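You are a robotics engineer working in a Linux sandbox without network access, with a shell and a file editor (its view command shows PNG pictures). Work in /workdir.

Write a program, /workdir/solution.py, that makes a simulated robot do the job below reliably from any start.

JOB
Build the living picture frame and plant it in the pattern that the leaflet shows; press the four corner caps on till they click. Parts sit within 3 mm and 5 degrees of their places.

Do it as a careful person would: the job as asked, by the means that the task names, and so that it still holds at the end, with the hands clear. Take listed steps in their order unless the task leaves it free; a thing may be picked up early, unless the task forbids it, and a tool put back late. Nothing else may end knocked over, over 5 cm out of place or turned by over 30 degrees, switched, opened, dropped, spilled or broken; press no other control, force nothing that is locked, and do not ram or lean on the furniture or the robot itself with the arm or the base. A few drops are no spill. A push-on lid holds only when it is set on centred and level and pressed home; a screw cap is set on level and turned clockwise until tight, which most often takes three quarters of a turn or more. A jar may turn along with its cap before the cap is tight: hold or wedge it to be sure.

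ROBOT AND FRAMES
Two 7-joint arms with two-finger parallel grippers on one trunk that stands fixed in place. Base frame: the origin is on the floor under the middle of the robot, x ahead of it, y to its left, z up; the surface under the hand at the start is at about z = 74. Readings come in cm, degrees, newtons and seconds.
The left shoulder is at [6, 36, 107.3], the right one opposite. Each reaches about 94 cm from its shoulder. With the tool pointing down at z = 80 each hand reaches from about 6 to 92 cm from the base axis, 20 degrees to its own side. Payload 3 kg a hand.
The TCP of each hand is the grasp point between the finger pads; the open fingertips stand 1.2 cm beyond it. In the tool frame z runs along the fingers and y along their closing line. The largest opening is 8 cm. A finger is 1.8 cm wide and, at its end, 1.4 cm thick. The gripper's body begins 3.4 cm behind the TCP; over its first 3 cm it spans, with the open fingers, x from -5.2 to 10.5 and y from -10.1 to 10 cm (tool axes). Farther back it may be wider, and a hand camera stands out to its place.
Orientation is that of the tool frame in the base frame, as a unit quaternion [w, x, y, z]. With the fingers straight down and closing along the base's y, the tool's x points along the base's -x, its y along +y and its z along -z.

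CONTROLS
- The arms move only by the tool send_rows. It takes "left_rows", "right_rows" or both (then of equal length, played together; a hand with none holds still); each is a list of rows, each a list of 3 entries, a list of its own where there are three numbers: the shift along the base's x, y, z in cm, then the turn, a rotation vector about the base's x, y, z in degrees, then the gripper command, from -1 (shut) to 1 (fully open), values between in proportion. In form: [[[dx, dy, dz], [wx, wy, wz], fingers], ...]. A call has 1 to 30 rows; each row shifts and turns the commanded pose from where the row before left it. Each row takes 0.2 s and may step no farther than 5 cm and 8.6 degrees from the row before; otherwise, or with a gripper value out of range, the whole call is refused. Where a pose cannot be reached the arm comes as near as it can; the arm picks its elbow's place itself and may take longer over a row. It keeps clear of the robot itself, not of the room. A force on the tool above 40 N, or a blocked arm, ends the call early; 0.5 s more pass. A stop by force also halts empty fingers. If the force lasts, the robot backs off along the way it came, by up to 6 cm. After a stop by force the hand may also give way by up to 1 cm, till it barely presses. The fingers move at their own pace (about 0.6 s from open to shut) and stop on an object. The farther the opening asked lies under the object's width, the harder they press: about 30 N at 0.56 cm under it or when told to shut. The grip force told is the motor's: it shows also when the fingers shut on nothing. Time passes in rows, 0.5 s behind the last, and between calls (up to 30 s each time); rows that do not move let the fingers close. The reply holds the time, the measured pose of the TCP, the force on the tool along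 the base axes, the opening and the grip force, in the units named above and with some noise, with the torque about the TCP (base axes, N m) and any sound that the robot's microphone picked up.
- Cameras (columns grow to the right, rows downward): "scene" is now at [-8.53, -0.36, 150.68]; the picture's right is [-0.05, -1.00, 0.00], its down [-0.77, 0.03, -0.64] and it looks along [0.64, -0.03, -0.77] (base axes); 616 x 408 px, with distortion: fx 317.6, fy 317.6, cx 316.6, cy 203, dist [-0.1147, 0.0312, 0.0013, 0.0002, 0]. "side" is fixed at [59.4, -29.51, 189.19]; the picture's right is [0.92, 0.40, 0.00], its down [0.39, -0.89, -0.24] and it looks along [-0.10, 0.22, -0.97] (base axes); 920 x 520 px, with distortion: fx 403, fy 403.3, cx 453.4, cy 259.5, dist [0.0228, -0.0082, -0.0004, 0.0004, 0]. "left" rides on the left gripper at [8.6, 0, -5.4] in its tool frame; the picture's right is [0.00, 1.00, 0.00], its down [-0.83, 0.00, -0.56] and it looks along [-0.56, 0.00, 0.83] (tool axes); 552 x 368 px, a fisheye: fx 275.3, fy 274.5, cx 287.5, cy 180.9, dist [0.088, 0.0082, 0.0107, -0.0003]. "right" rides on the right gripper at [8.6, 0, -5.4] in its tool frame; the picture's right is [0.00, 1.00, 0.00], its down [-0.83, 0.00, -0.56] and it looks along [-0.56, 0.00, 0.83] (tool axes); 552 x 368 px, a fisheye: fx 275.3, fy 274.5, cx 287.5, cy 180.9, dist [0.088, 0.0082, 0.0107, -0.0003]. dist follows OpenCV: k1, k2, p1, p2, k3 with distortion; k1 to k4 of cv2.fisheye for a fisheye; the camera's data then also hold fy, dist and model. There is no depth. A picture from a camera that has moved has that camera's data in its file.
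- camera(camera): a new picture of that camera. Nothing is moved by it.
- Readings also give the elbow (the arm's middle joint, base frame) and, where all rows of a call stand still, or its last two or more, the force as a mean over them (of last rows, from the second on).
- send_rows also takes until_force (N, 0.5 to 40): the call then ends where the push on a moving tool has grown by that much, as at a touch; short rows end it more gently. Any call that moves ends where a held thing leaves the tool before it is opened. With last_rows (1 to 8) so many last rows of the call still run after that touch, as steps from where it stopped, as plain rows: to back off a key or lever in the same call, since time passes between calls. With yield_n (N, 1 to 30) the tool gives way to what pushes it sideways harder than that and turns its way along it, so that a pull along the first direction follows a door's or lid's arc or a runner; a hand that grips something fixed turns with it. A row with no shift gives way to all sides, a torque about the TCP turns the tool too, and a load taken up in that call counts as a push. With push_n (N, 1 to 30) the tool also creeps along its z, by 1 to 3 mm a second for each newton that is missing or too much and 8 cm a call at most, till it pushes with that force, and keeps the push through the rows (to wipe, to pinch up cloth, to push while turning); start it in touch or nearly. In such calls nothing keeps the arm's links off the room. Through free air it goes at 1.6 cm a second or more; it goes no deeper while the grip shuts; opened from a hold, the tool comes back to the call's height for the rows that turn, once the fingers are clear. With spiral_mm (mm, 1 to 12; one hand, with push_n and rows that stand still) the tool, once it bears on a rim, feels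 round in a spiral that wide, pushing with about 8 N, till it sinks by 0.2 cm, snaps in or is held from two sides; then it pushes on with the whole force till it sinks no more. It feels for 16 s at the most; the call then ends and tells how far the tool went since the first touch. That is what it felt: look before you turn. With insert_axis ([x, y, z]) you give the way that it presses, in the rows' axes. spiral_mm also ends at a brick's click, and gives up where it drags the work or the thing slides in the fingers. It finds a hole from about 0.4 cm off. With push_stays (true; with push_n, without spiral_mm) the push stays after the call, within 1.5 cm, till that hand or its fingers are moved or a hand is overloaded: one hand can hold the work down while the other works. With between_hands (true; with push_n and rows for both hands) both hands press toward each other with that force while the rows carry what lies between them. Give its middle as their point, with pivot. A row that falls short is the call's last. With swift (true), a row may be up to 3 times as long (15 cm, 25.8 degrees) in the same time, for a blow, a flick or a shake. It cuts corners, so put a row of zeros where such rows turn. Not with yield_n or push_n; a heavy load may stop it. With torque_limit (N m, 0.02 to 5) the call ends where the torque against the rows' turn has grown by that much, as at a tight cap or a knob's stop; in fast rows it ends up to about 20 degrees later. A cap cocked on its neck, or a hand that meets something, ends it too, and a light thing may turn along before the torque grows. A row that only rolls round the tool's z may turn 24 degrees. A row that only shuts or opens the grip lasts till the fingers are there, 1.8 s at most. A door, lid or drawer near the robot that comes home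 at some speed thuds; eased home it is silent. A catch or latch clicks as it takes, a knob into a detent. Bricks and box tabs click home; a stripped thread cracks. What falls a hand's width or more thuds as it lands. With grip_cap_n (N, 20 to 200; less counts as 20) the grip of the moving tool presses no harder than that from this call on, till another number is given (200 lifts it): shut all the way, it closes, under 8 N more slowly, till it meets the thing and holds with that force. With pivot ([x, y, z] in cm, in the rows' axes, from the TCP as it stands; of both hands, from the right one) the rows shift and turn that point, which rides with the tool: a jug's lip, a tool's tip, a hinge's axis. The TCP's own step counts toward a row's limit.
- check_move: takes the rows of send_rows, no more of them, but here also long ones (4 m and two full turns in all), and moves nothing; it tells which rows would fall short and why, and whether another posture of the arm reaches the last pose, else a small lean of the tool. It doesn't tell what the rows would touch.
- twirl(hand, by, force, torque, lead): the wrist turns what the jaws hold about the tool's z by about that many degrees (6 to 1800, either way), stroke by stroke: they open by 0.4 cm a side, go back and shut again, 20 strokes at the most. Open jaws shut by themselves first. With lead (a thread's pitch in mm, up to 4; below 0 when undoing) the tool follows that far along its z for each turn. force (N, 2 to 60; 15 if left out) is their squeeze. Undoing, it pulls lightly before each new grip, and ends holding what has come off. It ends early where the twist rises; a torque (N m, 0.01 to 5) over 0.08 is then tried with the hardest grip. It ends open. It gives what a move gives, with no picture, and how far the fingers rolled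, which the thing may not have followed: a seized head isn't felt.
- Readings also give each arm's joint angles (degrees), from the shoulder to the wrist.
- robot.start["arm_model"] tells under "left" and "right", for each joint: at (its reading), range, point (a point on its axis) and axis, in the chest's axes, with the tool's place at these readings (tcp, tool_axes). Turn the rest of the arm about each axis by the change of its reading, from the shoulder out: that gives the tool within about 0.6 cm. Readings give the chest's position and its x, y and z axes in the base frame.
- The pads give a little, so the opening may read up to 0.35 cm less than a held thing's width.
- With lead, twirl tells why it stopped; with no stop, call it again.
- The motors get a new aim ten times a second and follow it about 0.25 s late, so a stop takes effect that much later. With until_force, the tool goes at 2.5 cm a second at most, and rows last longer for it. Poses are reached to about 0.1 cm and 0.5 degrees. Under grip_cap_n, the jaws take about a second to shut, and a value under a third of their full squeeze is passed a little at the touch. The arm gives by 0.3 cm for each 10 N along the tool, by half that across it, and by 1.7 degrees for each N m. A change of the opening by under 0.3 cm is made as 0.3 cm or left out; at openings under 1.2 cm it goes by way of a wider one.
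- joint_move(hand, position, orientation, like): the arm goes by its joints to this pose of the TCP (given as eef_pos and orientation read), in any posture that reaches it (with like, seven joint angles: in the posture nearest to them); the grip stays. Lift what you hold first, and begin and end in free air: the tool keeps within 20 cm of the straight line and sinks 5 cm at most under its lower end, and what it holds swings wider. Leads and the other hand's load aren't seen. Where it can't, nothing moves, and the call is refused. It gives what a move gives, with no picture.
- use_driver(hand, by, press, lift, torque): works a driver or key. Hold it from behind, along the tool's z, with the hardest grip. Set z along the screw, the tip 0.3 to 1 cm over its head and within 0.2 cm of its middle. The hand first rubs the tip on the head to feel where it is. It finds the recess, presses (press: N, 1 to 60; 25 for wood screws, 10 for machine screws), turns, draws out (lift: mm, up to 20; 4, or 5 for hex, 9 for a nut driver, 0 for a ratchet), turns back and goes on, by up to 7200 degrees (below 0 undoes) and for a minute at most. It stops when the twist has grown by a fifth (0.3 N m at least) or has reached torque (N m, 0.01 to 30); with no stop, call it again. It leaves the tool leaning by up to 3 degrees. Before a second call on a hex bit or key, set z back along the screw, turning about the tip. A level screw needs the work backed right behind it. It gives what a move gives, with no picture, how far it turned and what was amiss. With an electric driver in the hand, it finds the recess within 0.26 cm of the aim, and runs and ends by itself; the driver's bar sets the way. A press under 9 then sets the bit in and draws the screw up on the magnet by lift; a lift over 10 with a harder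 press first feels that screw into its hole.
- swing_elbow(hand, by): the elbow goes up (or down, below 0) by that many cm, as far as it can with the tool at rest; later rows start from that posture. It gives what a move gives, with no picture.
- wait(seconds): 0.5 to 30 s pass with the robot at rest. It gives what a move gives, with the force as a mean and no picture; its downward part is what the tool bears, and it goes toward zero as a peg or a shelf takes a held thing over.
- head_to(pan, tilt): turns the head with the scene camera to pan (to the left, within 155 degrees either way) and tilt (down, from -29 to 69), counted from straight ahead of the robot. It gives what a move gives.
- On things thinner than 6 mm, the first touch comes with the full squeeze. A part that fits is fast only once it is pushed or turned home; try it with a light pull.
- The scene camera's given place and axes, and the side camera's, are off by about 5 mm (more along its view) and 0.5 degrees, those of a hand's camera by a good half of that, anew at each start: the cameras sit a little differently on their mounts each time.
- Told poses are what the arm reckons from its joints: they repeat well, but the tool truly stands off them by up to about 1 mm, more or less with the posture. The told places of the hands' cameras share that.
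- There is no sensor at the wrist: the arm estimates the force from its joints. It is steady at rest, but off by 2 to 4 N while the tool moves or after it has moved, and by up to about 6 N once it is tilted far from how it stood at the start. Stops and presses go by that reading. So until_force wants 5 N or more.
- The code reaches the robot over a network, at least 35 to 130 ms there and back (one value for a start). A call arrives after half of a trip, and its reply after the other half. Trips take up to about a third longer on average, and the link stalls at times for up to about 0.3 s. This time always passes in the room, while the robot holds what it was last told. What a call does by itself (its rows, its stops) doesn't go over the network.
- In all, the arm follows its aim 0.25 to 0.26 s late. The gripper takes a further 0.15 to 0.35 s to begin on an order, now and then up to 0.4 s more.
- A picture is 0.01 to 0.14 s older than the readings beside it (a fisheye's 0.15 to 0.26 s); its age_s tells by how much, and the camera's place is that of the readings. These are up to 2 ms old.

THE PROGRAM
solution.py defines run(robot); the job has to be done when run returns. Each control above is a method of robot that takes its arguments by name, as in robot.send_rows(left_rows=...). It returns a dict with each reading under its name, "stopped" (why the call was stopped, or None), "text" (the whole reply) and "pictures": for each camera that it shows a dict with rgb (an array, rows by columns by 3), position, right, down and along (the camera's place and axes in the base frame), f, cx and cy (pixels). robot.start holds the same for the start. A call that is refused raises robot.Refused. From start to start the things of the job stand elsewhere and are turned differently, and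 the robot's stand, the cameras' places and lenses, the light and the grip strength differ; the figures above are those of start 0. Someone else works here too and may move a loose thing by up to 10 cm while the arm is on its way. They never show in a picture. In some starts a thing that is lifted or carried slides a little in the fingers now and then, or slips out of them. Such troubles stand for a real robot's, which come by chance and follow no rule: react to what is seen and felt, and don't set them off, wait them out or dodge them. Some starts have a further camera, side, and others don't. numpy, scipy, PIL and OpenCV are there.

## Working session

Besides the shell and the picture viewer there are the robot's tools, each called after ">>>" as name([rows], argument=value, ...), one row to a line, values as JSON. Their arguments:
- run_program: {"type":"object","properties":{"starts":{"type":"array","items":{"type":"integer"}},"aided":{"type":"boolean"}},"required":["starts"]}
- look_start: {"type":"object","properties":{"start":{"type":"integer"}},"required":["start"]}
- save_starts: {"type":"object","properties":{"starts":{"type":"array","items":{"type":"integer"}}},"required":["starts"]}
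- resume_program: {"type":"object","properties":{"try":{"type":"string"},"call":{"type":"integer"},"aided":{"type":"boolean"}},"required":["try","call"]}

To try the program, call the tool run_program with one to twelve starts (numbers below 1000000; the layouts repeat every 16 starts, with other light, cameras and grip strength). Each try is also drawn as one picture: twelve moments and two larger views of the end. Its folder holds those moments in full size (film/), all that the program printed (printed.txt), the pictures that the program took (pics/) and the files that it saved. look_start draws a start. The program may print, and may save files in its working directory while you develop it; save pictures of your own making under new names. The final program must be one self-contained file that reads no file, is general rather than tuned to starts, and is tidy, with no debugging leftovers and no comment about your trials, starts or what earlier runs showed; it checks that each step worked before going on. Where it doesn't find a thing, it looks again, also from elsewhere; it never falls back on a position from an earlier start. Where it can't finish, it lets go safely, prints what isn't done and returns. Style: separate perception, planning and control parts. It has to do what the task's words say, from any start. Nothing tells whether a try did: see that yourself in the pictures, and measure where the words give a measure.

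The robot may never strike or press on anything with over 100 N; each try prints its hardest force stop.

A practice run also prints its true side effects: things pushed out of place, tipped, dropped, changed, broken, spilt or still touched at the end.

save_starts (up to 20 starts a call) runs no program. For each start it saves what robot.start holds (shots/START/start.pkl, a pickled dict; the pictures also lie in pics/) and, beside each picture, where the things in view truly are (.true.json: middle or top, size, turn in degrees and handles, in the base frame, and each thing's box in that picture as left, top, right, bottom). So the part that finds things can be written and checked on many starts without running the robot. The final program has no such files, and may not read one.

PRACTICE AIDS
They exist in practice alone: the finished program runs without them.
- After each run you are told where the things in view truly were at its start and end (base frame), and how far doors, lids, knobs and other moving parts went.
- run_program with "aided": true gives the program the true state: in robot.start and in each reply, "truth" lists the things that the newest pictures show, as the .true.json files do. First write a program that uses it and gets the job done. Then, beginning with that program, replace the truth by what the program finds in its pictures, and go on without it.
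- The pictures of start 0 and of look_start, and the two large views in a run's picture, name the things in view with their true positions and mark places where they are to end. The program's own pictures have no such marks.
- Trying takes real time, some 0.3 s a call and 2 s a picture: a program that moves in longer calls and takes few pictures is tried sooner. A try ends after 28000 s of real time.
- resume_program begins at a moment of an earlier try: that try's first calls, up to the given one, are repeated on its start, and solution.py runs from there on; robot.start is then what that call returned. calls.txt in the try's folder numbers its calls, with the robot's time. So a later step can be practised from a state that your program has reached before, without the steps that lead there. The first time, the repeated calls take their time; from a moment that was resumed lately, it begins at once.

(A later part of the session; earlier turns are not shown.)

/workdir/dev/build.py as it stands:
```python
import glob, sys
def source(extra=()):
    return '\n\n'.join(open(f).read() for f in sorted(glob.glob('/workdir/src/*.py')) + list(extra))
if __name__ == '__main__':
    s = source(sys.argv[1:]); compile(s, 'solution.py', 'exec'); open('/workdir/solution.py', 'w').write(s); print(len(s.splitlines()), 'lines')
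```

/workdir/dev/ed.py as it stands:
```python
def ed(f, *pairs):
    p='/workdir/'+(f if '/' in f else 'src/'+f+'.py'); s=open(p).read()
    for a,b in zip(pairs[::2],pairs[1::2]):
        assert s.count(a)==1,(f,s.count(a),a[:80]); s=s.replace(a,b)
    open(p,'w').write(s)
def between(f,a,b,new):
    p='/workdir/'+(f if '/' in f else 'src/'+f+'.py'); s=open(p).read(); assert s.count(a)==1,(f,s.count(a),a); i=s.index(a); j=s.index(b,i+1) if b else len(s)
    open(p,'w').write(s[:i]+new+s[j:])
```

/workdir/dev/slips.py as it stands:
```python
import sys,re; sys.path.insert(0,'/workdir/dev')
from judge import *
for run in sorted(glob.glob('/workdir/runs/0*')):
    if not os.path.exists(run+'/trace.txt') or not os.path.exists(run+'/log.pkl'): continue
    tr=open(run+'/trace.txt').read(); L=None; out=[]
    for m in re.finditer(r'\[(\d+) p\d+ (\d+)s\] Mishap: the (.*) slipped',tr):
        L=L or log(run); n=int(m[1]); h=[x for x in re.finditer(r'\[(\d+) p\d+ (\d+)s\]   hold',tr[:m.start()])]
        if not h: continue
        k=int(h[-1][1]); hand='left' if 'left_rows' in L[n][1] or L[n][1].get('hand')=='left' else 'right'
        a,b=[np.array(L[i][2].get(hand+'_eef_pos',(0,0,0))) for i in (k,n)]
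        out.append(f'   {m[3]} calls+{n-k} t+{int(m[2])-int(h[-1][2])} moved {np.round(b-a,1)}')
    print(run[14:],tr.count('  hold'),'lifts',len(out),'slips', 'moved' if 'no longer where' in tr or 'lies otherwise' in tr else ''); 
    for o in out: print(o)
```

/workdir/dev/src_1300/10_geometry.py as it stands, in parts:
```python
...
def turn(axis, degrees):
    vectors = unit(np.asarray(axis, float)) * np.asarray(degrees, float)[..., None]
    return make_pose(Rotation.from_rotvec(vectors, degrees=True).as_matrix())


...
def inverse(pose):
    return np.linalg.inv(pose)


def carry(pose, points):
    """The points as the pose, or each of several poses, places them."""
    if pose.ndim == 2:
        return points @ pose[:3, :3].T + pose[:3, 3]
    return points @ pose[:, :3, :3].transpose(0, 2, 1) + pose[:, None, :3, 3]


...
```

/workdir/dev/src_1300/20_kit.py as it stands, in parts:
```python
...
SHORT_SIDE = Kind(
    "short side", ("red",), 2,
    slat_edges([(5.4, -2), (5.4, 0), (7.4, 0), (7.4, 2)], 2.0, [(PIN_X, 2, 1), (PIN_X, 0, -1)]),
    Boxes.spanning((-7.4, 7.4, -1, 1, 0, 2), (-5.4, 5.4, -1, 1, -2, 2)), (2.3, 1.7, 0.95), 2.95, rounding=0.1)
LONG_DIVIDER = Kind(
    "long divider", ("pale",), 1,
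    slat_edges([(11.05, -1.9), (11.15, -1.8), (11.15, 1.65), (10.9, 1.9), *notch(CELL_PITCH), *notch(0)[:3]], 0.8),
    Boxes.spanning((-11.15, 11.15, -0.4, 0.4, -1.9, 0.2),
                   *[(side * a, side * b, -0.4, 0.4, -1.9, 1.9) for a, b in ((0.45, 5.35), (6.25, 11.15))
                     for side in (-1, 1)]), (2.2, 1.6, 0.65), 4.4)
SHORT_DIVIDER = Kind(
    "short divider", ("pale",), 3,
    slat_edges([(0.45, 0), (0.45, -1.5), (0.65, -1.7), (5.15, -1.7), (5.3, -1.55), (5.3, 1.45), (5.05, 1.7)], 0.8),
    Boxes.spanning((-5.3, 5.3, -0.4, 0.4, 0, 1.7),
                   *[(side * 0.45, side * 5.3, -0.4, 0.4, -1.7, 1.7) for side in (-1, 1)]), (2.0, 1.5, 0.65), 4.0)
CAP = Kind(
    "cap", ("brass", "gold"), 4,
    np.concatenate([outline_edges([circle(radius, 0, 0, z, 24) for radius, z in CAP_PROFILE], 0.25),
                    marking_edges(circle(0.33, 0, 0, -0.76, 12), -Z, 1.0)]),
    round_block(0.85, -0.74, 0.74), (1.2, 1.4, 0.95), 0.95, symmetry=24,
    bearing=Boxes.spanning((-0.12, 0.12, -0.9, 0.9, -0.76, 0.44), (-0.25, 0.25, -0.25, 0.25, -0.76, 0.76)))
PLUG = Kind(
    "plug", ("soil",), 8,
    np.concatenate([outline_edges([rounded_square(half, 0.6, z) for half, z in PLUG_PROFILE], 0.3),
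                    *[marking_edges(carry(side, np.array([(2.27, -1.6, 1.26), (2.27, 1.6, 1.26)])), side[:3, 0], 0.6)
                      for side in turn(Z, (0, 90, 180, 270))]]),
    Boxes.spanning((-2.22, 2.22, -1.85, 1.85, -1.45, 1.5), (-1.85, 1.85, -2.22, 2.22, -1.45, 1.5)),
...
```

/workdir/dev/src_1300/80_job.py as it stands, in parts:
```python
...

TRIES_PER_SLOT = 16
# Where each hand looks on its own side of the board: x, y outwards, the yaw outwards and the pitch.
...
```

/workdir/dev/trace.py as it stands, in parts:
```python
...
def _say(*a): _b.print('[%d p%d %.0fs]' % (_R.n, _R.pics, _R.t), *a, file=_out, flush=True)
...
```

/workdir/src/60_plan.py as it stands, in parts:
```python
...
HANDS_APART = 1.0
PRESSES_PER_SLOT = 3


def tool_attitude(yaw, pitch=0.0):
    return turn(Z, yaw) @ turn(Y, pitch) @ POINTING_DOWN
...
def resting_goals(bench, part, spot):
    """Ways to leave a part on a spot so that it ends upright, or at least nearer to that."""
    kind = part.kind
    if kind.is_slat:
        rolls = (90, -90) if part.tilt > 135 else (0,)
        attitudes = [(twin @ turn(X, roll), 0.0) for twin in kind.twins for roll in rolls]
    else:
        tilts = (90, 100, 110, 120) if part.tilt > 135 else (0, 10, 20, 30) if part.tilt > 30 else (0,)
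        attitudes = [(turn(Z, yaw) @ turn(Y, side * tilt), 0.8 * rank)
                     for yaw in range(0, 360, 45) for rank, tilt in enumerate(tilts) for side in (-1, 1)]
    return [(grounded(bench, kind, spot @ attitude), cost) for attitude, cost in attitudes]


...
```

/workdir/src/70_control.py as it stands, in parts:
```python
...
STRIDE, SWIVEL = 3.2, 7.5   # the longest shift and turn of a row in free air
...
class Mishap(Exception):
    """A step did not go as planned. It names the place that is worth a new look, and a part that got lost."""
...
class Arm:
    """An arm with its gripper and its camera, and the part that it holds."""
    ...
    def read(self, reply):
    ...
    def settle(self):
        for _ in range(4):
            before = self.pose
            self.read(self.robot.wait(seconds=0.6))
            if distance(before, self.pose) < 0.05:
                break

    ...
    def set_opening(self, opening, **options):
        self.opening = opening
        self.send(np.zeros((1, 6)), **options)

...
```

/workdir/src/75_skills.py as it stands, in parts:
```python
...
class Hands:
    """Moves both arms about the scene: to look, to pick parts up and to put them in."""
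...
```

View /tmp/a.png

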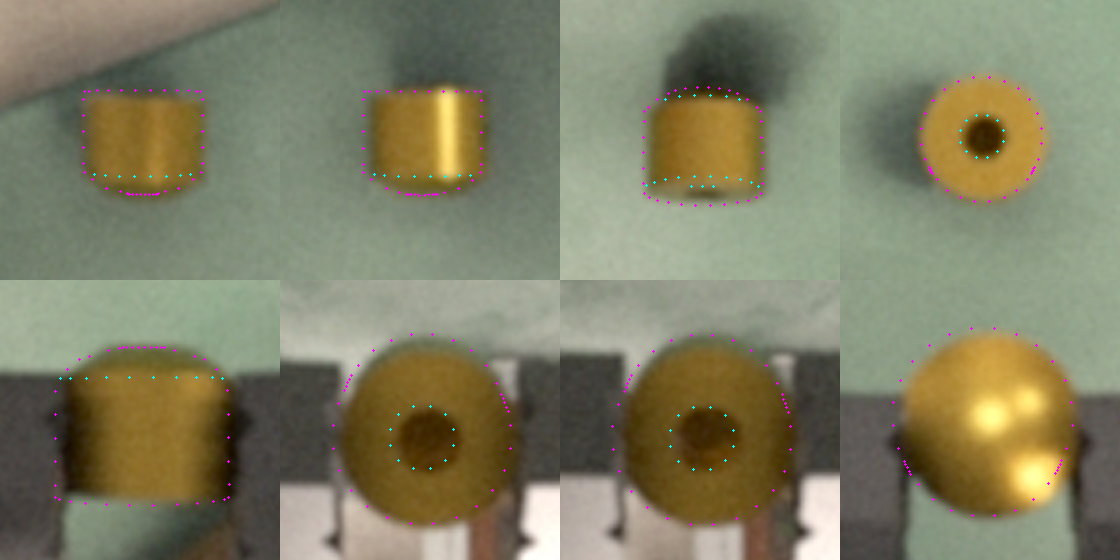

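```bash
cd /workdir/dev; cat > /tmp/e.py <<'E'
from ed import *
ed('60_plan','''        tilts = (90, 100, 110, 120) if part.tilt > 135 else (0, 10, 20, 30) if part.tilt > 30 else (0,)
        attitudes = [(turn(Z, yaw) @ turn(Y, side * tilt), 0.8 * rank)
                     for yaw in range(0, 360, 45) for rank, tilt in enumerate(tilts) for side in (-1, 1)]
''','''        tilts = TO_ITS_SIDE if part.tilt > 135 else TO_ITS_FOOT if part.tilt > 30 else {0: 0.0}
        attitudes = [(turn(Z, yaw) @ turn(Y, side * tilt), cost)
                     for yaw in range(0, 360, 45) for tilt, cost in tilts.items() for side in (-1, 1)]
''','''PRESSES_PER_SLOT = 3
''','''PRESSES_PER_SLOT = 3
# The tilts from which a cap or a plug that is let go topples the right way, and what speaks against each.
TO_ITS_SIDE, TO_ITS_FOOT = {90: 0.0, 100: 0.8, 110: 5.0}, {0: 0.0, 10: 0.8, 20: 1.6, 30: 2.4}
''')
ed('80_job','TRIES_PER_SLOT = 16','TRIES_PER_SLOT = 24')
E
python3 -c "exec(open('/tmp/e.py').read())"; cp ex7.py ex9.py; cat > ex7.py <<'E'
_rng = None; _left = {}; _armed = [False]
_follow, _put = Arm.follow, Hands.put_in
def _put_in(self, arm, slot, goal):
    _armed[0] = self.bench.board if _left.get(slot.kind) and _rng.random() < _left[slot.kind] / max(len(self.scene.open_slots), 1) * 1.3 else None
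    try: return _put(self, arm, slot, goal)
    finally: _armed[0] = None
def _follow2(self, path, stride=STRIDE):
    if self.load and _armed[0] is not None and _armed[0] is not False and len(path) > 5:
        loc = carry(inverse(_armed[0]), (path @ inverse(self.grasp))[:, :3, 3])
        over = np.flatnonzero((np.abs(loc[:, 0]) < 7.5) & (np.abs(loc[:, 1]) < 13.3))
        if len(over):
            i = max(int(_rng.choice(over)), 1); part = self.load; _left[part.kind] -= 1; _armed[0] = None
            _follow(self, path[:i + 1], stride); w = self.width
            self.load = None; self.set_opening(min(w + 2, 8)); self.settle()
            _say('INJECT', part.kind.name, part.plant, loc[i])
            raise Mishap('dropped on purpose', part.place, part)
    return _follow(self, path, stride)
Arm.follow, Hands.put_in = _follow2, _put_in
_run0 = _run
def _run(robot):
    global _rng
    _rng = np.random.default_rng(int(abs(robot.start['left_eef_pos'][0]) * 1000))
    _left.update({CAP: 1, SHORT_DIVIDER: int(_rng.random() < .5), LONG_DIVIDER: int(_rng.random() < .3), SHORT_SIDE: int(_rng.random() < .3), PLUG: 2})
    _run0(robot)
E
cd ..; python3 dev/build.py dev/trace.py dev/ex7.py; python3 dev/lint.py; python3 dev/slips.py 022 023 027 028 029 032 2>&1 | tail -60 | cut -c1-150
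```

```text
2575 lines
unknown attrs set()
unused set()
unused local seat_cap {'slot'}
023_start44 17 lifts 2 slips moved
   short side calls+2 t+3 moved [-0.   0.  11.2]
   cap calls+3 t+6 moved [-11.1  20.2   9.1]
027_start103 20 lifts 0 slips 
027_start107 20 lifts 0 slips moved
027_start152 21 lifts 1 slips 
   plug calls+1 t+2 moved [ 0.1 -0.   1.8]
027_start155 22 lifts 2 slips 
   cap calls+2 t+3 moved [-0.  -0.   8.6]
   cap calls+1 t+1 moved [-0.  -0.   1.8]
027_start41 0 lifts 0 slips 
027_start44 21 lifts 1 slips 
   long divider calls+2 t+4 moved [-0.1 -0.1 10. ]
028_start51 21 lifts 0 slips 
028_start53 20 lifts 0 slips 
028_start54 20 lifts 0 slips moved
028_start57 21 lifts 0 slips 
028_start58 20 lifts 0 slips 
028_start61 20 lifts 0 slips 
028_start62 23 lifts 0 slips 
028_start63 20 lifts 0 slips 
029_start41 8 lifts 1 slips 
   cap calls+3 t+8 moved [11.  47.5  9.9]
029_start48 20 lifts 0 slips 
029_start49 20 lifts 0 slips 
029_start50 20 lifts 0 slips 
029_start52 20 lifts 0 slips 
029_start55 20 lifts 0 slips 
029_start73 23 lifts 2 slips moved
   plug calls+1 t+2 moved [0.  0.  1.8]
   plug calls+2 t+3 moved [-0.   0.   9.1]
029_start79 20 lifts 0 slips 
030_start48 30 lifts 0 slips 
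030_start55 4 lifts 0 slips 
031_start107 20 lifts 0 slips 
031_start155 19 lifts 0 slips 
031_start32 19 lifts 0 slips 
031_start44 16 lifts 0 slips 
031_start55 20 lifts 0 slips 
031_start79 17 lifts 0 slips 
032_start32 22 lifts 2 slips 
   plug calls+2 t+3 moved [67.9 25.3 86.5]
   plug calls+2 t+2 moved [48.9 36.7 80.3]
032_start41 33 lifts 6 slips 
   cap calls+3 t+6 moved [ 4.8 21.2 10. ]
   cap calls+2 t+4 moved [-0.   0.   9.2]
   cap calls+2 t+3 moved [-0.   0.1  7.6]
   cap calls+3 t+7 moved [-0.9  0.1  9.9]
   plug calls+3 t+5 moved [66.4 29.8 87.8]
   plug calls+18 t+25 moved [  6.1 -40.    5.5]
032_start44 20 lifts 0 slips moved
032_start55 25 lifts 3 slips 
   cap calls+2 t+3 moved [0.  0.  9.1]
   plug calls+2 t+3 moved [77.9 34.  87.2]
   plug calls+1 t+2 moved [50.3 31.7 80.1]
032_start56 20 lifts 0 slips moved
032_start59 22 lifts 1 slips 
   plug calls+2 t+4 moved [40.4 39.8 87.9]
032_start60 20 lifts 0 slips 
032_start69 23 lifts 0 slips 
```

>>> run_program(starts=[64,65,66,68,70,72], aided=true)

```text
start 64: the program ran to its end; ended at 3085 s after 1954 calls; force stops 1, the hardest at 40 N; side effects: none; picture: runs/033_start64/film.png
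truly, at the start (base frame, cm): long frame side middle [55.0, -24.0, 76.9], turned 0.0 degrees; short frame side middle [75.6, -44.7, 76.9], turned 178.0 degrees; long frame side middle [55.0, -29.5, 76.9], turned 0.0 degrees; short frame side middle [61.5, -40.2, 76.9], turned 0.0 degrees; long divider middle [41.5, -4.5, 76.8], turned -90.0 degrees; short divider middle [44.5, -36.0, 76.6], turned 0.0 degrees; short divider middle [44.5, -40.5, 76.6], turned 0.0 degrees; short divider middle [44.5, -45.0, 76.6], turned 0.0 degrees; purple echeveria plug middle [56.4, 15.6, 77.8], turned 93.0 degrees; blue echeveria plug middle [41.2, 38.5, 77.8], turned 105.0 degrees; golden sedum plug middle [65.8, 14.0, 77.9], turned 136.0 degrees; houseleek plug middle [46.5, 17.4, 77.8], turned -90.0 degrees; houseleek plug middle [48.9, 36.6, 77.8], turned 134.0 degrees; golden sedum plug middle [46.5, 26.2, 77.9], turned -90.0 degrees; blue echeveria plug middle [67.9, 25.2, 77.8], turned -173.0 degrees; purple echeveria plug middle [70.2, 35.8, 77.8], turned 38.0 degrees
truly, at the end (base frame, cm): long frame side middle [50.8, -4.5, 78.1], turned 90.0 degrees; short frame side middle [57.3, -16.8, 78.1], turned -180.0 degrees; long frame side middle [63.7, -4.5, 78.1], turned 90.0 degrees; short frame side middle [57.2, 7.7, 78.1], turned 0.0 degrees; long divider middle [57.3, -4.5, 77.6], turned -90.0 degrees; short divider middle [57.3, -4.5, 77.8], turned 1.0 degrees; short divider middle [57.3, -10.4, 77.8], turned -180.0 degrees; short divider middle [57.3, 1.3, 77.8], turned 0.0 degrees; purple echeveria plug middle [54.4, -13.3, 79.0], turned -179.0 degrees; blue echeveria plug middle [54.1, -8.3, 80.7], turned -9.0 degrees; golden sedum plug middle [54.3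, -1.7, 79.1], turned 0.0 degrees; houseleek plug middle [60.2, -13.3, 79.0], turned 180.0 degrees; houseleek plug middle [54.3, 4.1, 79.0], turned -179.0 degrees; golden sedum plug middle [60.1, -8.3, 79.5], turned -179.0 degrees; blue echeveria plug middle [60.2, -1.6, 79.0], turned 90.0 degrees; purple echeveria plug middle [60.1, 4.1, 79.0], turned 1.0 degrees
Stopped, because no way was found to put in the blue plug at x -2.9, y -2.9 of the board. Not in place: blue p

start 65: the program ran to its end; ended at 1479 s after 986 calls; force stops 0; side effects: none; picture: runs/033_start65/film.png
truly, at the start (base frame, cm): long frame side middle [54.0, -12.5, 76.9], turned 176.0 degrees; short frame side middle [61.5, -25.0, 76.9], turned 0.0 degrees; long frame side middle [55.0, -19.5, 76.9], turned 0.0 degrees; short frame side middle [74.0, -28.7, 76.9], turned 97.0 degrees; long divider middle [41.5, 5.5, 76.8], turned -90.0 degrees; short divider middle [44.5, -26.0, 76.6], turned 0.0 degrees; short divider middle [44.5, -30.5, 76.6], turned 0.0 degrees; short divider middle [44.5, -35.0, 76.6], turned 0.0 degrees; purple echeveria plug middle [51.4, 48.2, 77.8], turned -35.0 degrees; blue echeveria plug middle [39.0, 45.7, 77.8], turned 28.0 degrees; golden sedum plug middle [61.1, 37.4, 77.9], turned 141.0 degrees; houseleek plug middle [46.5, 27.4, 77.8], turned -90.0 degrees; houseleek plug middle [75.0, 36.7, 77.8], turned 94.0 degrees; golden sedum plug middle [67.3, 28.5, 77.9], turned 45.0 degrees; blue echeveria plug middle [72.5, 49.6, 77.8], turned -8.0 degrees; purple echeveria plug middle [59.5, 23.9, 77.8], turned 14.0 degrees
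truly, at the end (base frame, cm): long frame side middle [50.6, 5.4, 78.1], turned -90.0 degrees; short frame side middle [57.1, 17.6, 78.1], turned 0.0 degrees; long frame side middle [63.5, 5.3, 78.1], turned 90.0 degrees; short frame side middle [57.1, -6.9, 78.1], turned 0.0 degrees; long divider middle [57.1, 5.3, 77.6], turned -90.0 degrees; short divider middle [57.1, -0.5, 77.8], turned -1.0 degrees; short divider middle [57.1, 5.3, 77.8], turned -4.0 degrees; short divider middle [57.1, 11.1, 77.8], turned -1.0 degrees; purple echeveria plug middle [60.2, 14.0, 79.0], turned -90.0 degrees; blue echeveria plug middle [54.2, 2.4, 79.0], turned 0.0 degrees; golden sedum plug middle [60.0, 2.2, 79.1], turned 87.0 degrees; houseleek plug middle [60.0, -3.4, 79.0], turned 180.0 degrees; houseleek plug middle [54.2, 14.0, 79.0], turned 91.0 degrees; golden sedum plug middle [55.3, 7.4, 80.7], turned 38.0 degrees; blue echeveria plug middle [60.1, 7.8, 79.0], turned -94.0 degrees; purple echeveria plug middle [54.2, -3.4, 79.0], turned 91.0 degrees
The frame is built and planted.

start 66: the program ran to its end; ended at 4012 s after 2528 calls; force stops 0; side effects: none; picture: runs/033_start66/film.png
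truly, at the start (base frame, cm): long frame side middle [60.0, -14.0, 76.9], turned 0.0 degrees; short frame side middle [81.1, -36.3, 76.9], turned -72.0 degrees; long frame side middle [60.0, -19.5, 76.9], turned 0.0 degrees; short frame side middle [66.5, -30.2, 76.9], turned 0.0 degrees; long divider middle [46.5, 5.5, 76.8], turned -90.0 degrees; short divider middle [49.5, -26.0, 76.6], turned 0.0 degrees; short divider middle [49.5, -30.5, 76.6], turned 0.0 degrees; short divider middle [49.5, -35.0, 76.6], turned 0.0 degrees; purple echeveria plug middle [67.4, 24.2, 77.8], turned 130.0 degrees; blue echeveria plug middle [48.1, 48.5, 77.8], turned -90.0 degrees; golden sedum plug middle [68.6, 32.5, 77.9], turned 17.0 degrees; houseleek plug middle [69.4, 52.6, 77.3], turned -4.0 degrees; houseleek plug middle [68.5, 44.7, 77.8], turned -20.0 degrees; golden sedum plug middle [58.0, 46.9, 77.9], turned 126.0 degrees; blue echeveria plug middle [77.8, 38.4, 77.8], turned -16.0 degrees; purple echeveria plug middle [78.7, 48.6, 77.8], turned -41.0 degrees
truly, at the end (base frame, cm): long frame side middle [55.7, 5.5, 78.1], turned 90.0 degrees; short frame side middle [62.1, -6.8, 78.1], turned 0.0 degrees; long frame side middle [68.6, 5.5, 78.1], turned 90.0 degrees; short frame side middle [62.2, 17.7, 78.1], turned 0.0 degrees; long divider middle [62.3, 5.5, 77.6], turned -90.0 degrees; short divider middle [62.3, -0.2, 77.8], turned 0.0 degrees; short divider middle [62.3, 5.5, 77.8], turned 0.0 degrees; short divider middle [62.3, 11.3, 77.8], turned 0.0 degrees; purple echeveria plug middle [59.3, -3.1, 79.0], turned -180.0 degrees; blue echeveria plug middle [65.2, 8.4, 79.0], turned -180.0 degrees; golden sedum plug middle [65.2, 2.5, 79.1],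 turned -90.0 degrees; houseleek plug middle [59.3, 14.1, 79.0], turned -180.0 degrees; houseleek plug middle [65.2, -3.3, 79.0], turned -90.0 degrees; golden sedum plug middle [59.3, 8.4, 79.1], turned 0.0 degrees; blue echeveria plug middle [59.4, 1.7, 80.8], turned -26.0 degrees; purple echeveria plug middle [65.1, 14.2, 79.0], turned -90.0 degrees
Stopped, because no way was found to put in the blue plug at x -2.9, y -2.9 of the board. Not in place: blue p

start 68: the program ran to its end; ended at 5578 s after 3668 calls; force stops 0; side effects: none; picture: runs/033_start68/film.png
truly, at the start (base frame, cm): long frame side middle [55.0, -14.0, 76.9], turned 0.0 degrees; short frame side middle [61.3, -27.2, 76.9], turned -21.0 degrees; long frame side middle [55.0, -19.5, 76.9], turned 0.0 degrees; short frame side middle [61.1, -39.4, 76.9], turned 3.0 degrees; long divider middle [41.5, 5.5, 76.8], turned -90.0 degrees; short divider middle [44.5, -26.0, 76.6], turned 0.0 degrees; short divider middle [44.5, -30.5, 76.6], turned 0.0 degrees; short divider middle [44.5, -35.0, 76.6], turned 0.0 degrees; purple echeveria plug middle [59.4, 27.6, 77.8], turned 109.0 degrees; blue echeveria plug middle [73.4, 33.7, 77.8], turned 155.0 degrees; golden sedum plug middle [65.5, 36.2, 77.9], turned -90.0 degrees; houseleek plug middle [54.6, 52.3, 77.4], turned -151.0 degrees; houseleek plug middle [57.5, 43.6, 77.8], turned -58.0 degrees; golden sedum plug middle [66.0, 25.6, 77.9], turned 180.0 degrees; blue echeveria plug middle [56.0, 36.2, 77.8], turned -90.0 degrees; purple echeveria plug middle [72.9, 48.2, 77.8], turned 107.0 degrees
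truly, at the end (base frame, cm): long frame side middle [50.7, 5.5, 78.1], turned 90.0 degrees; short frame side middle [57.1, -6.7, 78.1], turned 0.0 degrees; long frame side middle [63.6, 5.5, 78.1], turned 90.0 degrees; short frame side middle [57.2, 17.8, 78.1], turned 0.0 degrees; long divider middle [57.2, 5.6, 77.6], turned -90.0 degrees; short divider middle [57.1, -0.7, 79.5], turned -1.0 degrees; short divider middle [57.3, 11.5, 77.8], turned -4.0 degrees; short divider middle [57.2, 5.6, 77.8], turned -8.0 degrees; purple echeveria plug middle [54.0, -3.4, 79.0], turned 89.0 degrees; blue echeveria plug middle [60.1, 8.4, 79.0], turned 90.0 degrees; golden sedum plug middle [60.2, 2.3, 79.1], turned 175.0 degrees; houseleek plug middle [54.3, 14.4, 79.0], turned -93.0 degrees; houseleek plug middle [60.1, -3.5, 79.0], turned 180.0 degrees; golden sedum plug middle [54.4, 8.9, 79.1], turned 86.0 degrees; blue echeveria plug middle [54.7, 2.3, 80.2], turned -172.0 degrees; purple echeveria plug middle [60.1, 14.2, 79.0], turned 90.0 degrees
Stopped, because no way was found to put in the blue plug at x -2.9, y -2.9 of the board. Not in place: blue p

start 70: the program ran to its end; ended at 4342 s after 2749 calls; force stops 0; side effects: none; picture: runs/033_start70/film.png
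truly, at the start (base frame, cm): long frame side middle [65.0, -14.0, 76.9], turned 0.0 degrees; short frame side middle [71.5, -25.0, 76.9], turned 0.0 degrees; long frame side middle [65.0, -19.5, 76.9], turned 0.0 degrees; short frame side middle [85.8, -25.4, 76.9], turned 103.0 degrees; long divider middle [51.5, 5.5, 76.8], turned -90.0 degrees; short divider middle [54.5, -26.0, 76.6], turned 0.0 degrees; short divider middle [54.5, -30.5, 76.6], turned 0.0 degrees; short divider middle [54.5, -35.0, 76.6], turned 0.0 degrees; purple echeveria plug middle [74.3, 23.5, 77.8], turned -117.0 degrees; blue echeveria plug middle [50.7, 49.4, 77.8], turned -30.0 degrees; golden sedum plug middle [73.0, 33.9, 77.9], turned -126.0 degrees; houseleek plug middle [56.5, 27.4, 77.8], turned -90.0 degrees; houseleek plug middle [63.7, 47.2, 77.8], turned -172.0 degrees; golden sedum plug middle [83.1, 44.3, 77.9], turned -18.0 degrees; blue echeveria plug middle [84.3, 31.7, 77.8], turned 42.0 degrees; purple echeveria plug middle [72.5, 44.7, 77.8], turned 93.0 degrees
truly, at the end (base frame, cm): long frame side middle [60.7, 5.7, 78.1], turned 90.0 degrees; short frame side middle [67.1, -6.5, 78.1], turned 0.0 degrees; long frame side middle [73.6, 5.6, 78.1], turned 90.0 degrees; short frame side middle [67.3, 17.9, 78.1], turned 180.0 degrees; long divider middle [67.1, 5.7, 77.6], turned -90.0 degrees; short divider middle [67.2, 5.6, 77.8], turned 0.0 degrees; short divider middle [67.1, -0.1, 77.8], turned 0.0 degrees; short divider middle [67.2, 11.5, 77.8], turned 0.0 degrees; purple echeveria plug middle [69.2, 11.6, 83.3], turned -174.0 degrees; blue echeveria plug middle [70.1, 8.4, 79.0], turned 180.0 degrees; golden sedum plug middle [70.0, 2.7, 79.1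], turned 179.0 degrees; houseleek plug middle [64.3, 14.4, 79.0], turned -90.0 degrees; houseleek plug middle [70.0, -3.1, 79.0], turned 89.0 degrees; golden sedum plug middle [64.3, 8.5, 79.1], turned -1.0 degrees; blue echeveria plug middle [64.3, 2.7, 79.0], turned 0.0 degrees; purple echeveria plug middle [70.1, 14.4, 79.0], turned 90.0 degrees
Stopped, because no way was found to put in the purple plug at x -2.9, y -8.7 of the board. Not in place: purp

start 72: the program ran to its end; ended at 2937 s after 1876 calls; force stops 0; side effects: none; picture: runs/033_start72/film.png
truly, at the start (base frame, cm): long frame side middle [60.0, -19.0, 76.9], turned 0.0 degrees; short frame side middle [79.9, -32.3, 76.9], turned -107.0 degrees; long frame side middle [60.0, -24.5, 76.9], turned 0.0 degrees; short frame side middle [66.5, -35.2, 76.9], turned 0.0 degrees; long divider middle [46.5, 0.5, 76.8], turned -90.0 degrees; short divider middle [49.5, -31.0, 76.6], turned 0.0 degrees; short divider middle [49.5, -35.5, 76.6], turned 0.0 degrees; short divider middle [49.5, -40.0, 76.6], turned 0.0 degrees; purple echeveria plug middle [44.8, 45.3, 77.8], turned -52.0 degrees; blue echeveria plug middle [53.7, 42.4, 77.8], turned 34.0 degrees; golden sedum plug middle [72.3, 28.2, 77.9], turned -76.0 degrees; houseleek plug middle [64.3, 22.1, 77.8], turned -157.0 degrees; houseleek plug middle [65.8, 28.9, 77.8], turned -87.0 degrees; golden sedum plug middle [51.5, 31.2, 77.9], turned -90.0 degrees; blue echeveria plug middle [79.4, 32.2, 77.8], turned -153.0 degrees; purple echeveria plug middle [72.6, 41.0, 77.8], turned 156.0 degrees
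truly, at the end (base frame, cm): long frame side middle [55.4, 0.7, 78.1], turned 90.0 degrees; short frame side middle [59.6, -14.6, 75.9], turned -180.0 degrees; long frame side middle [68.3, 0.8, 78.1], turned 90.0 degrees; short frame side middle [61.9, 13.0, 78.1], turned 0.0 degrees; long divider middle [61.7, 0.9, 77.6], turned -90.0 degrees; short divider middle [61.8, 0.9, 77.8], turned 0.0 degrees; short divider middle [61.7, 6.6, 77.8], turned 1.0 degrees; short divider middle [61.8, -4.9, 77.8], turned 0.0 degrees; purple echeveria plug middle [64.6, 7.4, 80.3], turned -173.0 degrees; blue echeveria plug middle [55.9, -21.4, 77.2], turned -62.0 degrees; golden sedum plug middle [72.3, 28.2, 77.9], turned -76.0 degrees; houseleek plug middle [64.3, 22.1, 77.8], turned -157.0 degrees; houseleek plug middle [65.8, 28.9, 77.8], turned -87.0 degrees; golden sedum plug middle [51.5, 31.2, 77.9], turned -90.0 degrees; blue echeveria plug middle [47.6, 21.5, 77.8], turned 165.0 degrees; purple echeveria plug middle [47.7, -14.4, 77.8], turned -120.0 degrees
Stopped, because no way was found to put in the purple plug at x 2.9, y 8.7 of the board. Not in place: purple
```

```bash
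cd /workdir; for s in 64 65 72; do echo "== $s"; grep -E 'INJECT|Mishap|search|PLAN' runs/033_start$s/trace.txt | awk '/INJECT/{n=9} n>0{print; n--}' | sed 's/ of the board//; s/ MB.*//' | cut -c1-190; done
```

```text
== 64
[155 p32 253s] INJECT short side  [-6.95 -0.85 12.51]
[155 p32 253s] Mishap: dropped on purpose.
[168 p36 268s] search 2.3s dropped [] new ['short side [50.2, -5.3, 82.2] t0'] missing []
[168 p36 268s] PLAN 1.1s short side [50.2, -5.3, 82.2] t0 -> short side at x 0.0, y 12.3 r c0.1 o4.2 k0 g[-0.0, 0.0, 0.9] yaw 0>0 tilt 0>0
[205 p42 321s] PLAN 0.3s short side [75.7, -44.6, 77.0] t0 -> short side at x 0.0, y -12.3 r c0.0 o4.2 k0 g[-0.0, 0.0, 0.9] yaw -1>0 tilt 0>0
[237 p47 367s] PLAN 3.6s cap [73.1, -29.7, 75.7] t0 -> cap at x 6.4, y 12.2 r c1.3 o4.0 k0 g[-0.0, -0.0, 0.8] yaw 19>30 tilt 0>0
[264 p49 408s] PLAN 2.6s cap [60.6, -48.8, 75.7] t0 -> cap at x 6.4, y -12.2 r c1.3 o4.0 k0 g[0.0, 0.0, 0.8] yaw -6>15 tilt 0>0
[289 p51 447s] PLAN 2.3s cap [44.4, -48.2, 75.7] t0 -> cap at x -6.4, y 12.2 r c1.5 o4.0 k0 g[0.1, -0.3, 0.8] yaw -74>45 tilt 0>0
[303 p52 474s] INJECT cap  [-6.4  12.2   8.72]
[303 p52 474s] Mishap: dropped on purpose.
[317 p56 495s] search 0.9s dropped [] new ['cap [50.9, 7.6, 80.9] t0'] missing []
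[317 p56 495s] PLAN 0.0s cap [50.9, 7.6, 80.9] t0 -> cap at x -6.4, y 12.2 PRESS
[321 p56 514s] PLAN 1.6s cap [67.7, -17.5, 75.7] t0 -> cap at x -6.4, y -12.2 r c2.1 o4.0 k0 g[0.1, -0.0, 0.8] yaw 1>30 tilt 10>10
[345 p58 550s] PLAN 1.0s long divider [41.5, -4.5, 76.8] t0 -> long divider at x 0.0, y 0.0 r c0.6 o3.0 k0 g[3.5, -0.0, 0.9] yaw 90>90 tilt 0>0
[372 p62 590s] PLAN 1.5s short divider [44.6, -36.0, 76.7] t0 -> short divider at x 0.0, y 0.0 r c0.5 o3.0 k0 g[-2.1, 0.0, 0.9] yaw 0>0 tilt 0>0
[400 p66 632s] PLAN 0.8s short divider [44.6, -40.5, 76.7] t0 -> short divider at x 0.0, y 5.8 r c0.5 o3.0 k0 g[-2.1, 0.0, 0.9] yaw 0>0 tilt 0>0
[416 p68 658s] INJECT short divider  [-7.36  5.8  10.78]
[416 p68 658s] Mishap: dropped on purpose.
[431 p72 681s] search 1.9s dropped [] new ['short divider [39.4, 1.7, 75.8] t113'] missing []
[431 p72 681s] PLAN 0.3s short divider [44.6, -45.0, 76.6] t0 -> short divider at x 0.0, y 5.8 r c0.5 o3.0 k0 g[2.1, 0.0, 0.9] yaw 0>0 tilt 0>0
[460 p76 733s] PLAN 0.9s short divider [39.4, 1.7, 75.8] t113 -> short divider at x 0.0, y -5.8 l c14.6 o4.1 k0 g[-4.2, 1.0, 0.0] yaw -57>-0 tilt 23>45 r c0.0 o3.0 k0 g[2.3, 0.0, 0.9] yaw -4
[552 p91 862s] PLAN 0.3s purple plug [70.1, 35.8, 76.5] t0 -> purple plug at x 2.9, y 8.7 l c0.8 o6.7 k0 g[-0.0, 0.0, 1.8] yaw 38>0 tilt 0>0
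[581 p96 904s] PLAN 0.2s blue plug [67.9, 25.3, 76.5] t0 -> blue plug at x 2.9, y 2.9 l c0.8 o6.7 k0 g[-0.0, 0.0, 1.8] yaw 7>-90 tilt 0>0
[608 p101 941s] PLAN 0.4s gold plug [46.5, 26.2, 76.5] t0 -> gold plug at x 2.9, y -2.9 l c0.8 o6.7 k0 g[-0.0, -0.0, 1.8] yaw -0>-90 tilt 0>0
[624 p103 966s] INJECT plug gold [1.39 0.71 9.85]
[624 p103 966s] Mishap: dropped on purpose.
[640 p107 990s] search 0.3s dropped [] new ['gold plug [60.3, -7.4, 77.6] t0'] missing []
[640 p107 990s] PLAN 0.4s green plug [46.5, 17.4, 76.5] t0 -> green plug at x 2.9, y -8.7 l c0.8 o6.7 k0 g[-0.0, 0.0, 1.8] yaw -0>-90 tilt 0>0
[668 p112 1037s] PLAN 0.2s green plug [48.9, 36.6, 76.5] t0 -> green plug at x -2.9, y 8.7 l c0.8 o6.7 k0 g[-0.0, 0.0, 1.8] yaw 44>0 tilt 0>0
[680 p114 1056s] Mishap: the plug slipped out of the fingers.
[690 p117 1071s] search 0.9s dropped [] new ['green plug [49.3, 36.2, 76.4] t0'] missing []
[690 p117 1071s] PLAN 0.2s green plug [49.3, 36.2, 76.4] t0 -> green plug at x -2.9, y 8.7 l c0.8 o6.7 k0 g[-0.0, -0.0, 1.8] yaw -46>0 tilt 0>0
[717 p122 1107s] PLAN 0.2s gold plug [65.8, 14.1, 76.5] t0 -> gold plug at x -2.9, y 2.9 l c2.4 o6.7 k0 g[-0.0, 0.0, 1.8] yaw 46>-90 tilt 0>0
[760 p129 1171s] INJECT plug blue [-3.76 -0.05  9.86]
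[760 p129 1171s] Mishap: dropped on purpose.
[774 p133 1192s] search 2.3s dropped [] new [] missing ['plug']
[805 p143 1240s] search 4.4s dropped [] new [] missing ['plug']
[839 p153 1288s] search 4.3s dropped [] new [] missing ['plug']
[839 p153 1288s] PLAN 0.2s purple plug [56.4, 15.6, 76.4] t0 -> purple plug at x -2.9, y -8.7 l c1.0 o6.7 k0 g[0.0, -0.0, 1.8] yaw -86>0 tilt 0>0
[911 p163 1382s] Mishap: the purple plug at x -2.9, y -8.7 does not go in.
[930 p167 1415s] search 2.2s dropped [] new ['purple plug [43.3, -25.6, 76.4] t0'] missing ['plug']
[947 p171 1440s] search 1.8s dropped [] new [] missing ['plug']
== 65
[149 p32 244s] INJECT short side  [-3.98 -7.21 12.77]
[149 p32 244s] Mishap: dropped on purpose.
[163 p36 261s] search 2.3s dropped [] new ['short side [54.5, -1.7, 80.6] t32'] missing []
[163 p36 261s] PLAN 0.7s short side [54.5, -1.7, 80.6] t32 -> short side at x 0.0, y 12.3 r c1.1 o4.2 k0 g[-1.1, 0.0, 1.0] yaw 0>-0 tilt 12>20
[197 p42 311s] PLAN 0.3s short side [74.0, -28.8, 76.9] t0 -> short side at x 0.0, y -12.3 r c0.5 o4.2 k0 g[-0.0, 0.0, 0.9] yaw 97>-0 tilt 0>0
[228 p47 356s] PLAN 3.3s cap [68.8, -32.6, 75.6] t0 -> cap at x 6.4, y 12.2 r c2.3 o4.0 k0 g[-0.1, 0.0, 0.8] yaw 1>45 tilt 10>10
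[254 p49 396s] PLAN 2.5s cap [64.4, -38.7, 75.6] t0 -> cap at x 6.4, y -12.2 r c1.3 o4.0 k0 g[-0.0, 0.0, 0.8] yaw 4>30 tilt 0>0
[279 p51 434s] PLAN 2.1s cap [52.4, -37.8, 75.6] t0 -> cap at x -6.4, y 12.2 r c1.3 o4.0 k0 g[0.0, -0.0, 0.8] yaw -7>45 tilt 0>0
[292 p52 459s] INJECT cap  [-6.1   3.31  8.63]
[292 p52 459s] Mishap: dropped on purpose.
[307 p56 481s] search 2.0s dropped [] new ['cap [46.7, 13.9, 75.6] t0'] missing []
[307 p56 481s] PLAN 4.4s cap [70.8, -18.2, 75.6] t0 -> cap at x -6.4, y 12.2 r c1.3 o4.0 k0 g[-0.3, 0.1, 0.8] yaw 20>45 tilt 0>0
[334 p58 532s] PLAN 3.1s cap [46.7, 13.9, 75.6] t0 -> cap at x -6.4, y -12.2 l c1.4 o4.0 k0 g[-0.0, 0.0, 0.8] yaw -3>-45 tilt 0>0
[360 p60 574s] PLAN 1.1s long divider [41.5, 5.5, 76.8] t0 -> long divider at x 0.0, y 0.0 l c0.6 o3.0 k0 g[3.5, -0.0, 0.9] yaw -90>-90 tilt 0>0
[388 p64 613s] PLAN 2.1s short divider [44.5, -30.5, 76.6] t0 -> short divider at x 0.0, y 0.0 r c0.5 o3.0 k0 g[-2.1, 0.0, 0.9] yaw -0>-0 tilt 0>0
[416 p68 657s] PLAN 1.2s short divider [44.5, -35.0, 76.6] t0 -> short divider at x 0.0, y 5.8 r c0.5 o3.0 k0 g[-2.1, 0.0, 0.9] yaw -0>-0 tilt 0>0
[444 p72 700s] PLAN 0.5s short divider [44.5, -26.0, 76.6] t0 -> short divider at x 0.0, y -5.8 r c0.5 o3.0 k0 g[2.1, 0.0, 0.9] yaw -0>-0 tilt 0>0
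[626 p104 960s] INJECT plug green [-0.24 11.76  9.86]
[626 p104 960s] Mishap: dropped on purpose.
[642 p108 981s] search 1.2s dropped [] new ['green plug [56.7, 18.1, 81.5] t1'] missing []
[642 p108 981s] PLAN 0.2s green plug [56.7, 18.1, 81.5] t1 -> green plug at x -2.9, y 8.7 l c0.7 o6.7 k0 g[0.0, -0.0, 1.8] yaw -6>-0 tilt 1>0
[663 p112 1013s] Mishap: the green plug at x -2.9, y 8.7 may hang askew and has to be taken anew.
[689 p117 1053s] search 1.1s dropped [] new ['green plug [54.8, -15.6, 76.3] t0'] missing []
[689 p117 1053s] PLAN 0.2s green plug [54.8, -15.6, 76.3] t0 -> green plug at x -2.9, y 8.7 r c1.0 o6.7 k0 g[0.0, 0.0, 1.8] yaw -45>-0 tilt 0>0
[701 p119 1073s] Mishap: the plug slipped out of the fingers.
[716 p123 1093s] search 1.1s dropped [] new ['green plug [54.3, -16.9, 76.3] t0'] missing []
[762 p130 1161s] INJECT plug gold [0.26 8.12 9.87]
[762 p130 1161s] Mishap: dropped on purpose.
[776 p134 1179s] search 1.4s dropped [] new [] missing ['plug']
[809 p144 1226s] search 4.4s dropped [] new [] missing ['plug']
[846 p154 1277s] search 3.3s dropped [] new [] missing ['plug']
[846 p154 1277s] PLAN 0.1s blue plug [38.9, 45.7, 76.4] t0 -> blue plug at x -2.9, y -2.9 l c0.9 o6.7 k0 g[0.3, 0.0, 1.8] yaw 28>-0 tilt 10>10
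[878 p159 1324s] PLAN 0.1s purple plug [59.4, 24.0, 76.4] t0 -> purple plug at x -2.9, y -8.7 l c2.4 o6.7 k0 g[0.0, 0.0, 1.8] yaw -76>-90 tilt 0>0
[899 p163 1353s] Mishap: the purple plug at x -2.9, y -8.7 may hang askew and has to be taken anew.
[920 p167 1389s] search 1.4s dropped [] new ['purple plug [46.7, -19.6, 76.3] t0'] missing ['plug']
== 72
[195 p38 298s] INJECT short side  [ -2.58 -12.86   9.66]
[195 p38 298s] Mishap: dropped on purpose.
[208 p42 315s] search 1.1s dropped [] new ['short side [62.0, -11.6, 78.0] t0'] missing []
[208 p42 315s] PLAN 3.1s cap [72.5, -42.1, 75.6] t0 -> cap at x 6.4, y 12.2 r c2.5 o4.0 k0 g[0.1, 0.1, 0.8] yaw -8>45 tilt 10>10
[233 p44 358s] PLAN 2.3s cap [63.7, -31.4, 75.6] t0 -> cap at x 6.4, y -12.2 r c1.3 o4.0 k0 g[-0.0, 0.0, 0.8] yaw -3>15 tilt 0>0
[255 p46 394s] PLAN 1.5s cap [73.0, -14.0, 75.6] t0 -> cap at x -6.4, y 12.2 r c1.3 o4.0 k0 g[-0.0, -0.3, 0.8] yaw 6>45 tilt 0>0
[259 p47 399s] Mishap: something new lies by the cap.
[274 p51 417s] search 0.5s dropped [] new [] missing []
[274 p51 417s] PLAN 1.5s cap [73.1, -14.1, 75.6] t0 -> cap at x -6.4, y 12.2 r c1.5 o4.0 k0 g[0.0, 0.0, 0.8] yaw -24>45 tilt 0>0
[312 p54 476s] INJECT cap  [ -5.87 -13.01   8.75]
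[312 p54 476s] Mishap: dropped on purpose.
[325 p58 493s] search 1.8s dropped [] new ['cap [60.4, -18.6, 75.7] t90'] missing []
[325 p58 493s] PLAN 3.8s cap [60.4, -18.6, 75.7] t90 -> None r c7.7 o4.0 k0 g[0.0, 1.0, 0.3] yaw 91>45 tilt 30>30
[328 p59 507s] Mishap: something new lies by the cap.
[343 p63 528s] search 0.6s dropped [] new [] missing []
[343 p63 528s] PLAN 3.7s cap [60.4, -18.7, 75.7] t90 -> None r c9.0 o4.0 k0 g[0.0, 1.1, 0.5] yaw -89>135 tilt 40>20
[378 p69 589s] search 2.1s dropped [] new ['cap [54.5, -20.8, 75.6] t0'] missing []
[378 p69 589s] PLAN 1.8s cap [54.5, -20.8, 75.6] t0 -> cap at x -6.4, y -12.2 r c1.3 o4.0 k0 g[0.0, 0.0, 0.8] yaw 29>30 tilt 0>0
[450 p77 698s] INJECT long divider  [-2.89 12.08 14.7 ]
[450 p77 698s] Mishap: dropped on purpose.
[464 p81 717s] search 2.2s dropped [] new ['long divider [50.0, 13.4, 75.3] t90'] missing []
[464 p81 717s] PLAN 2.9s long divider [50.0, 13.4, 75.3] t90 -> long divider at x 0.0, y 0.0 l c12.3 o6.0 k0 g[8.4, 1.0, 0.0] yaw -89>-180 tilt 0>45 r c0.0 o3.0 k0 g[-4.2, 0.0, 0.9] yaw 91>9
[509 p87 797s] PLAN 1.6s short divider [49.4, -31.0, 76.6] t0 -> short divider at x 0.0, y 0.0 r c0.5 o3.0 k0 g[-2.1, 0.0, 0.9] yaw 0>0 tilt 0>0
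[538 p91 856s] PLAN 0.9s short divider [49.5, -35.5, 76.6] t0 -> short divider at x 0.0, y 5.8 r c0.5 o3.0 k0 g[2.1, 0.0, 0.9] yaw 0>0 tilt 0>0
[566 p95 896s] PLAN 0.4s short divider [49.5, -40.0, 76.5] t0 -> short divider at x 0.0, y -5.8 r c0.4 o3.0 k0 g[-2.1, 0.0, 0.9] yaw 0>0 tilt 0>0
[594 p99 938s] PLAN 0.2s purple plug [44.8, 45.4, 76.4] t0 -> purple plug at x 2.9, y 8.7 l c0.7 o6.7 k0 g[-0.0, 0.0, 1.8] yaw 39>0 tilt 0>0
[610 p101 963s] INJECT plug purple [ 2.08 10.49  9.85]
[610 p101 963s] Mishap: dropped on purpose.
[624 p105 980s] search 1.4s dropped [] new [] missing ['plug']
[655 p115 1025s] search 3.7s dropped [] new ['purple plug [64.8, 8.6, 80.4] t84'] missing []
[655 p115 1025s] PLAN 1.4s blue plug [53.7, 42.6, 76.4] t0 -> blue plug at x 2.9, y 2.9 l c0.9 o6.7 k0 g[-0.0, 0.0, 1.8] yaw 33>-90 tilt 0>0
[674 p118 1059s] Mishap: something is in the way of the blue plug at x 2.9, y 2.9.
[699 p123 1095s] search 1.1s dropped [] new ['blue plug [55.2, -20.1, 77.0] t85'] missing []
[712 p127 1115s] search 0.3s dropped [] new [] missing []
[712 p127 1115s] PLAN 0.1s purple plug [72.6, 41.1, 76.5] t2 -> purple plug at x 2.9, y 8.7 l c5.8 o6.7 k0 g[-0.2, 0.0, 2.1] yaw -24>-90 tilt 22>20
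```

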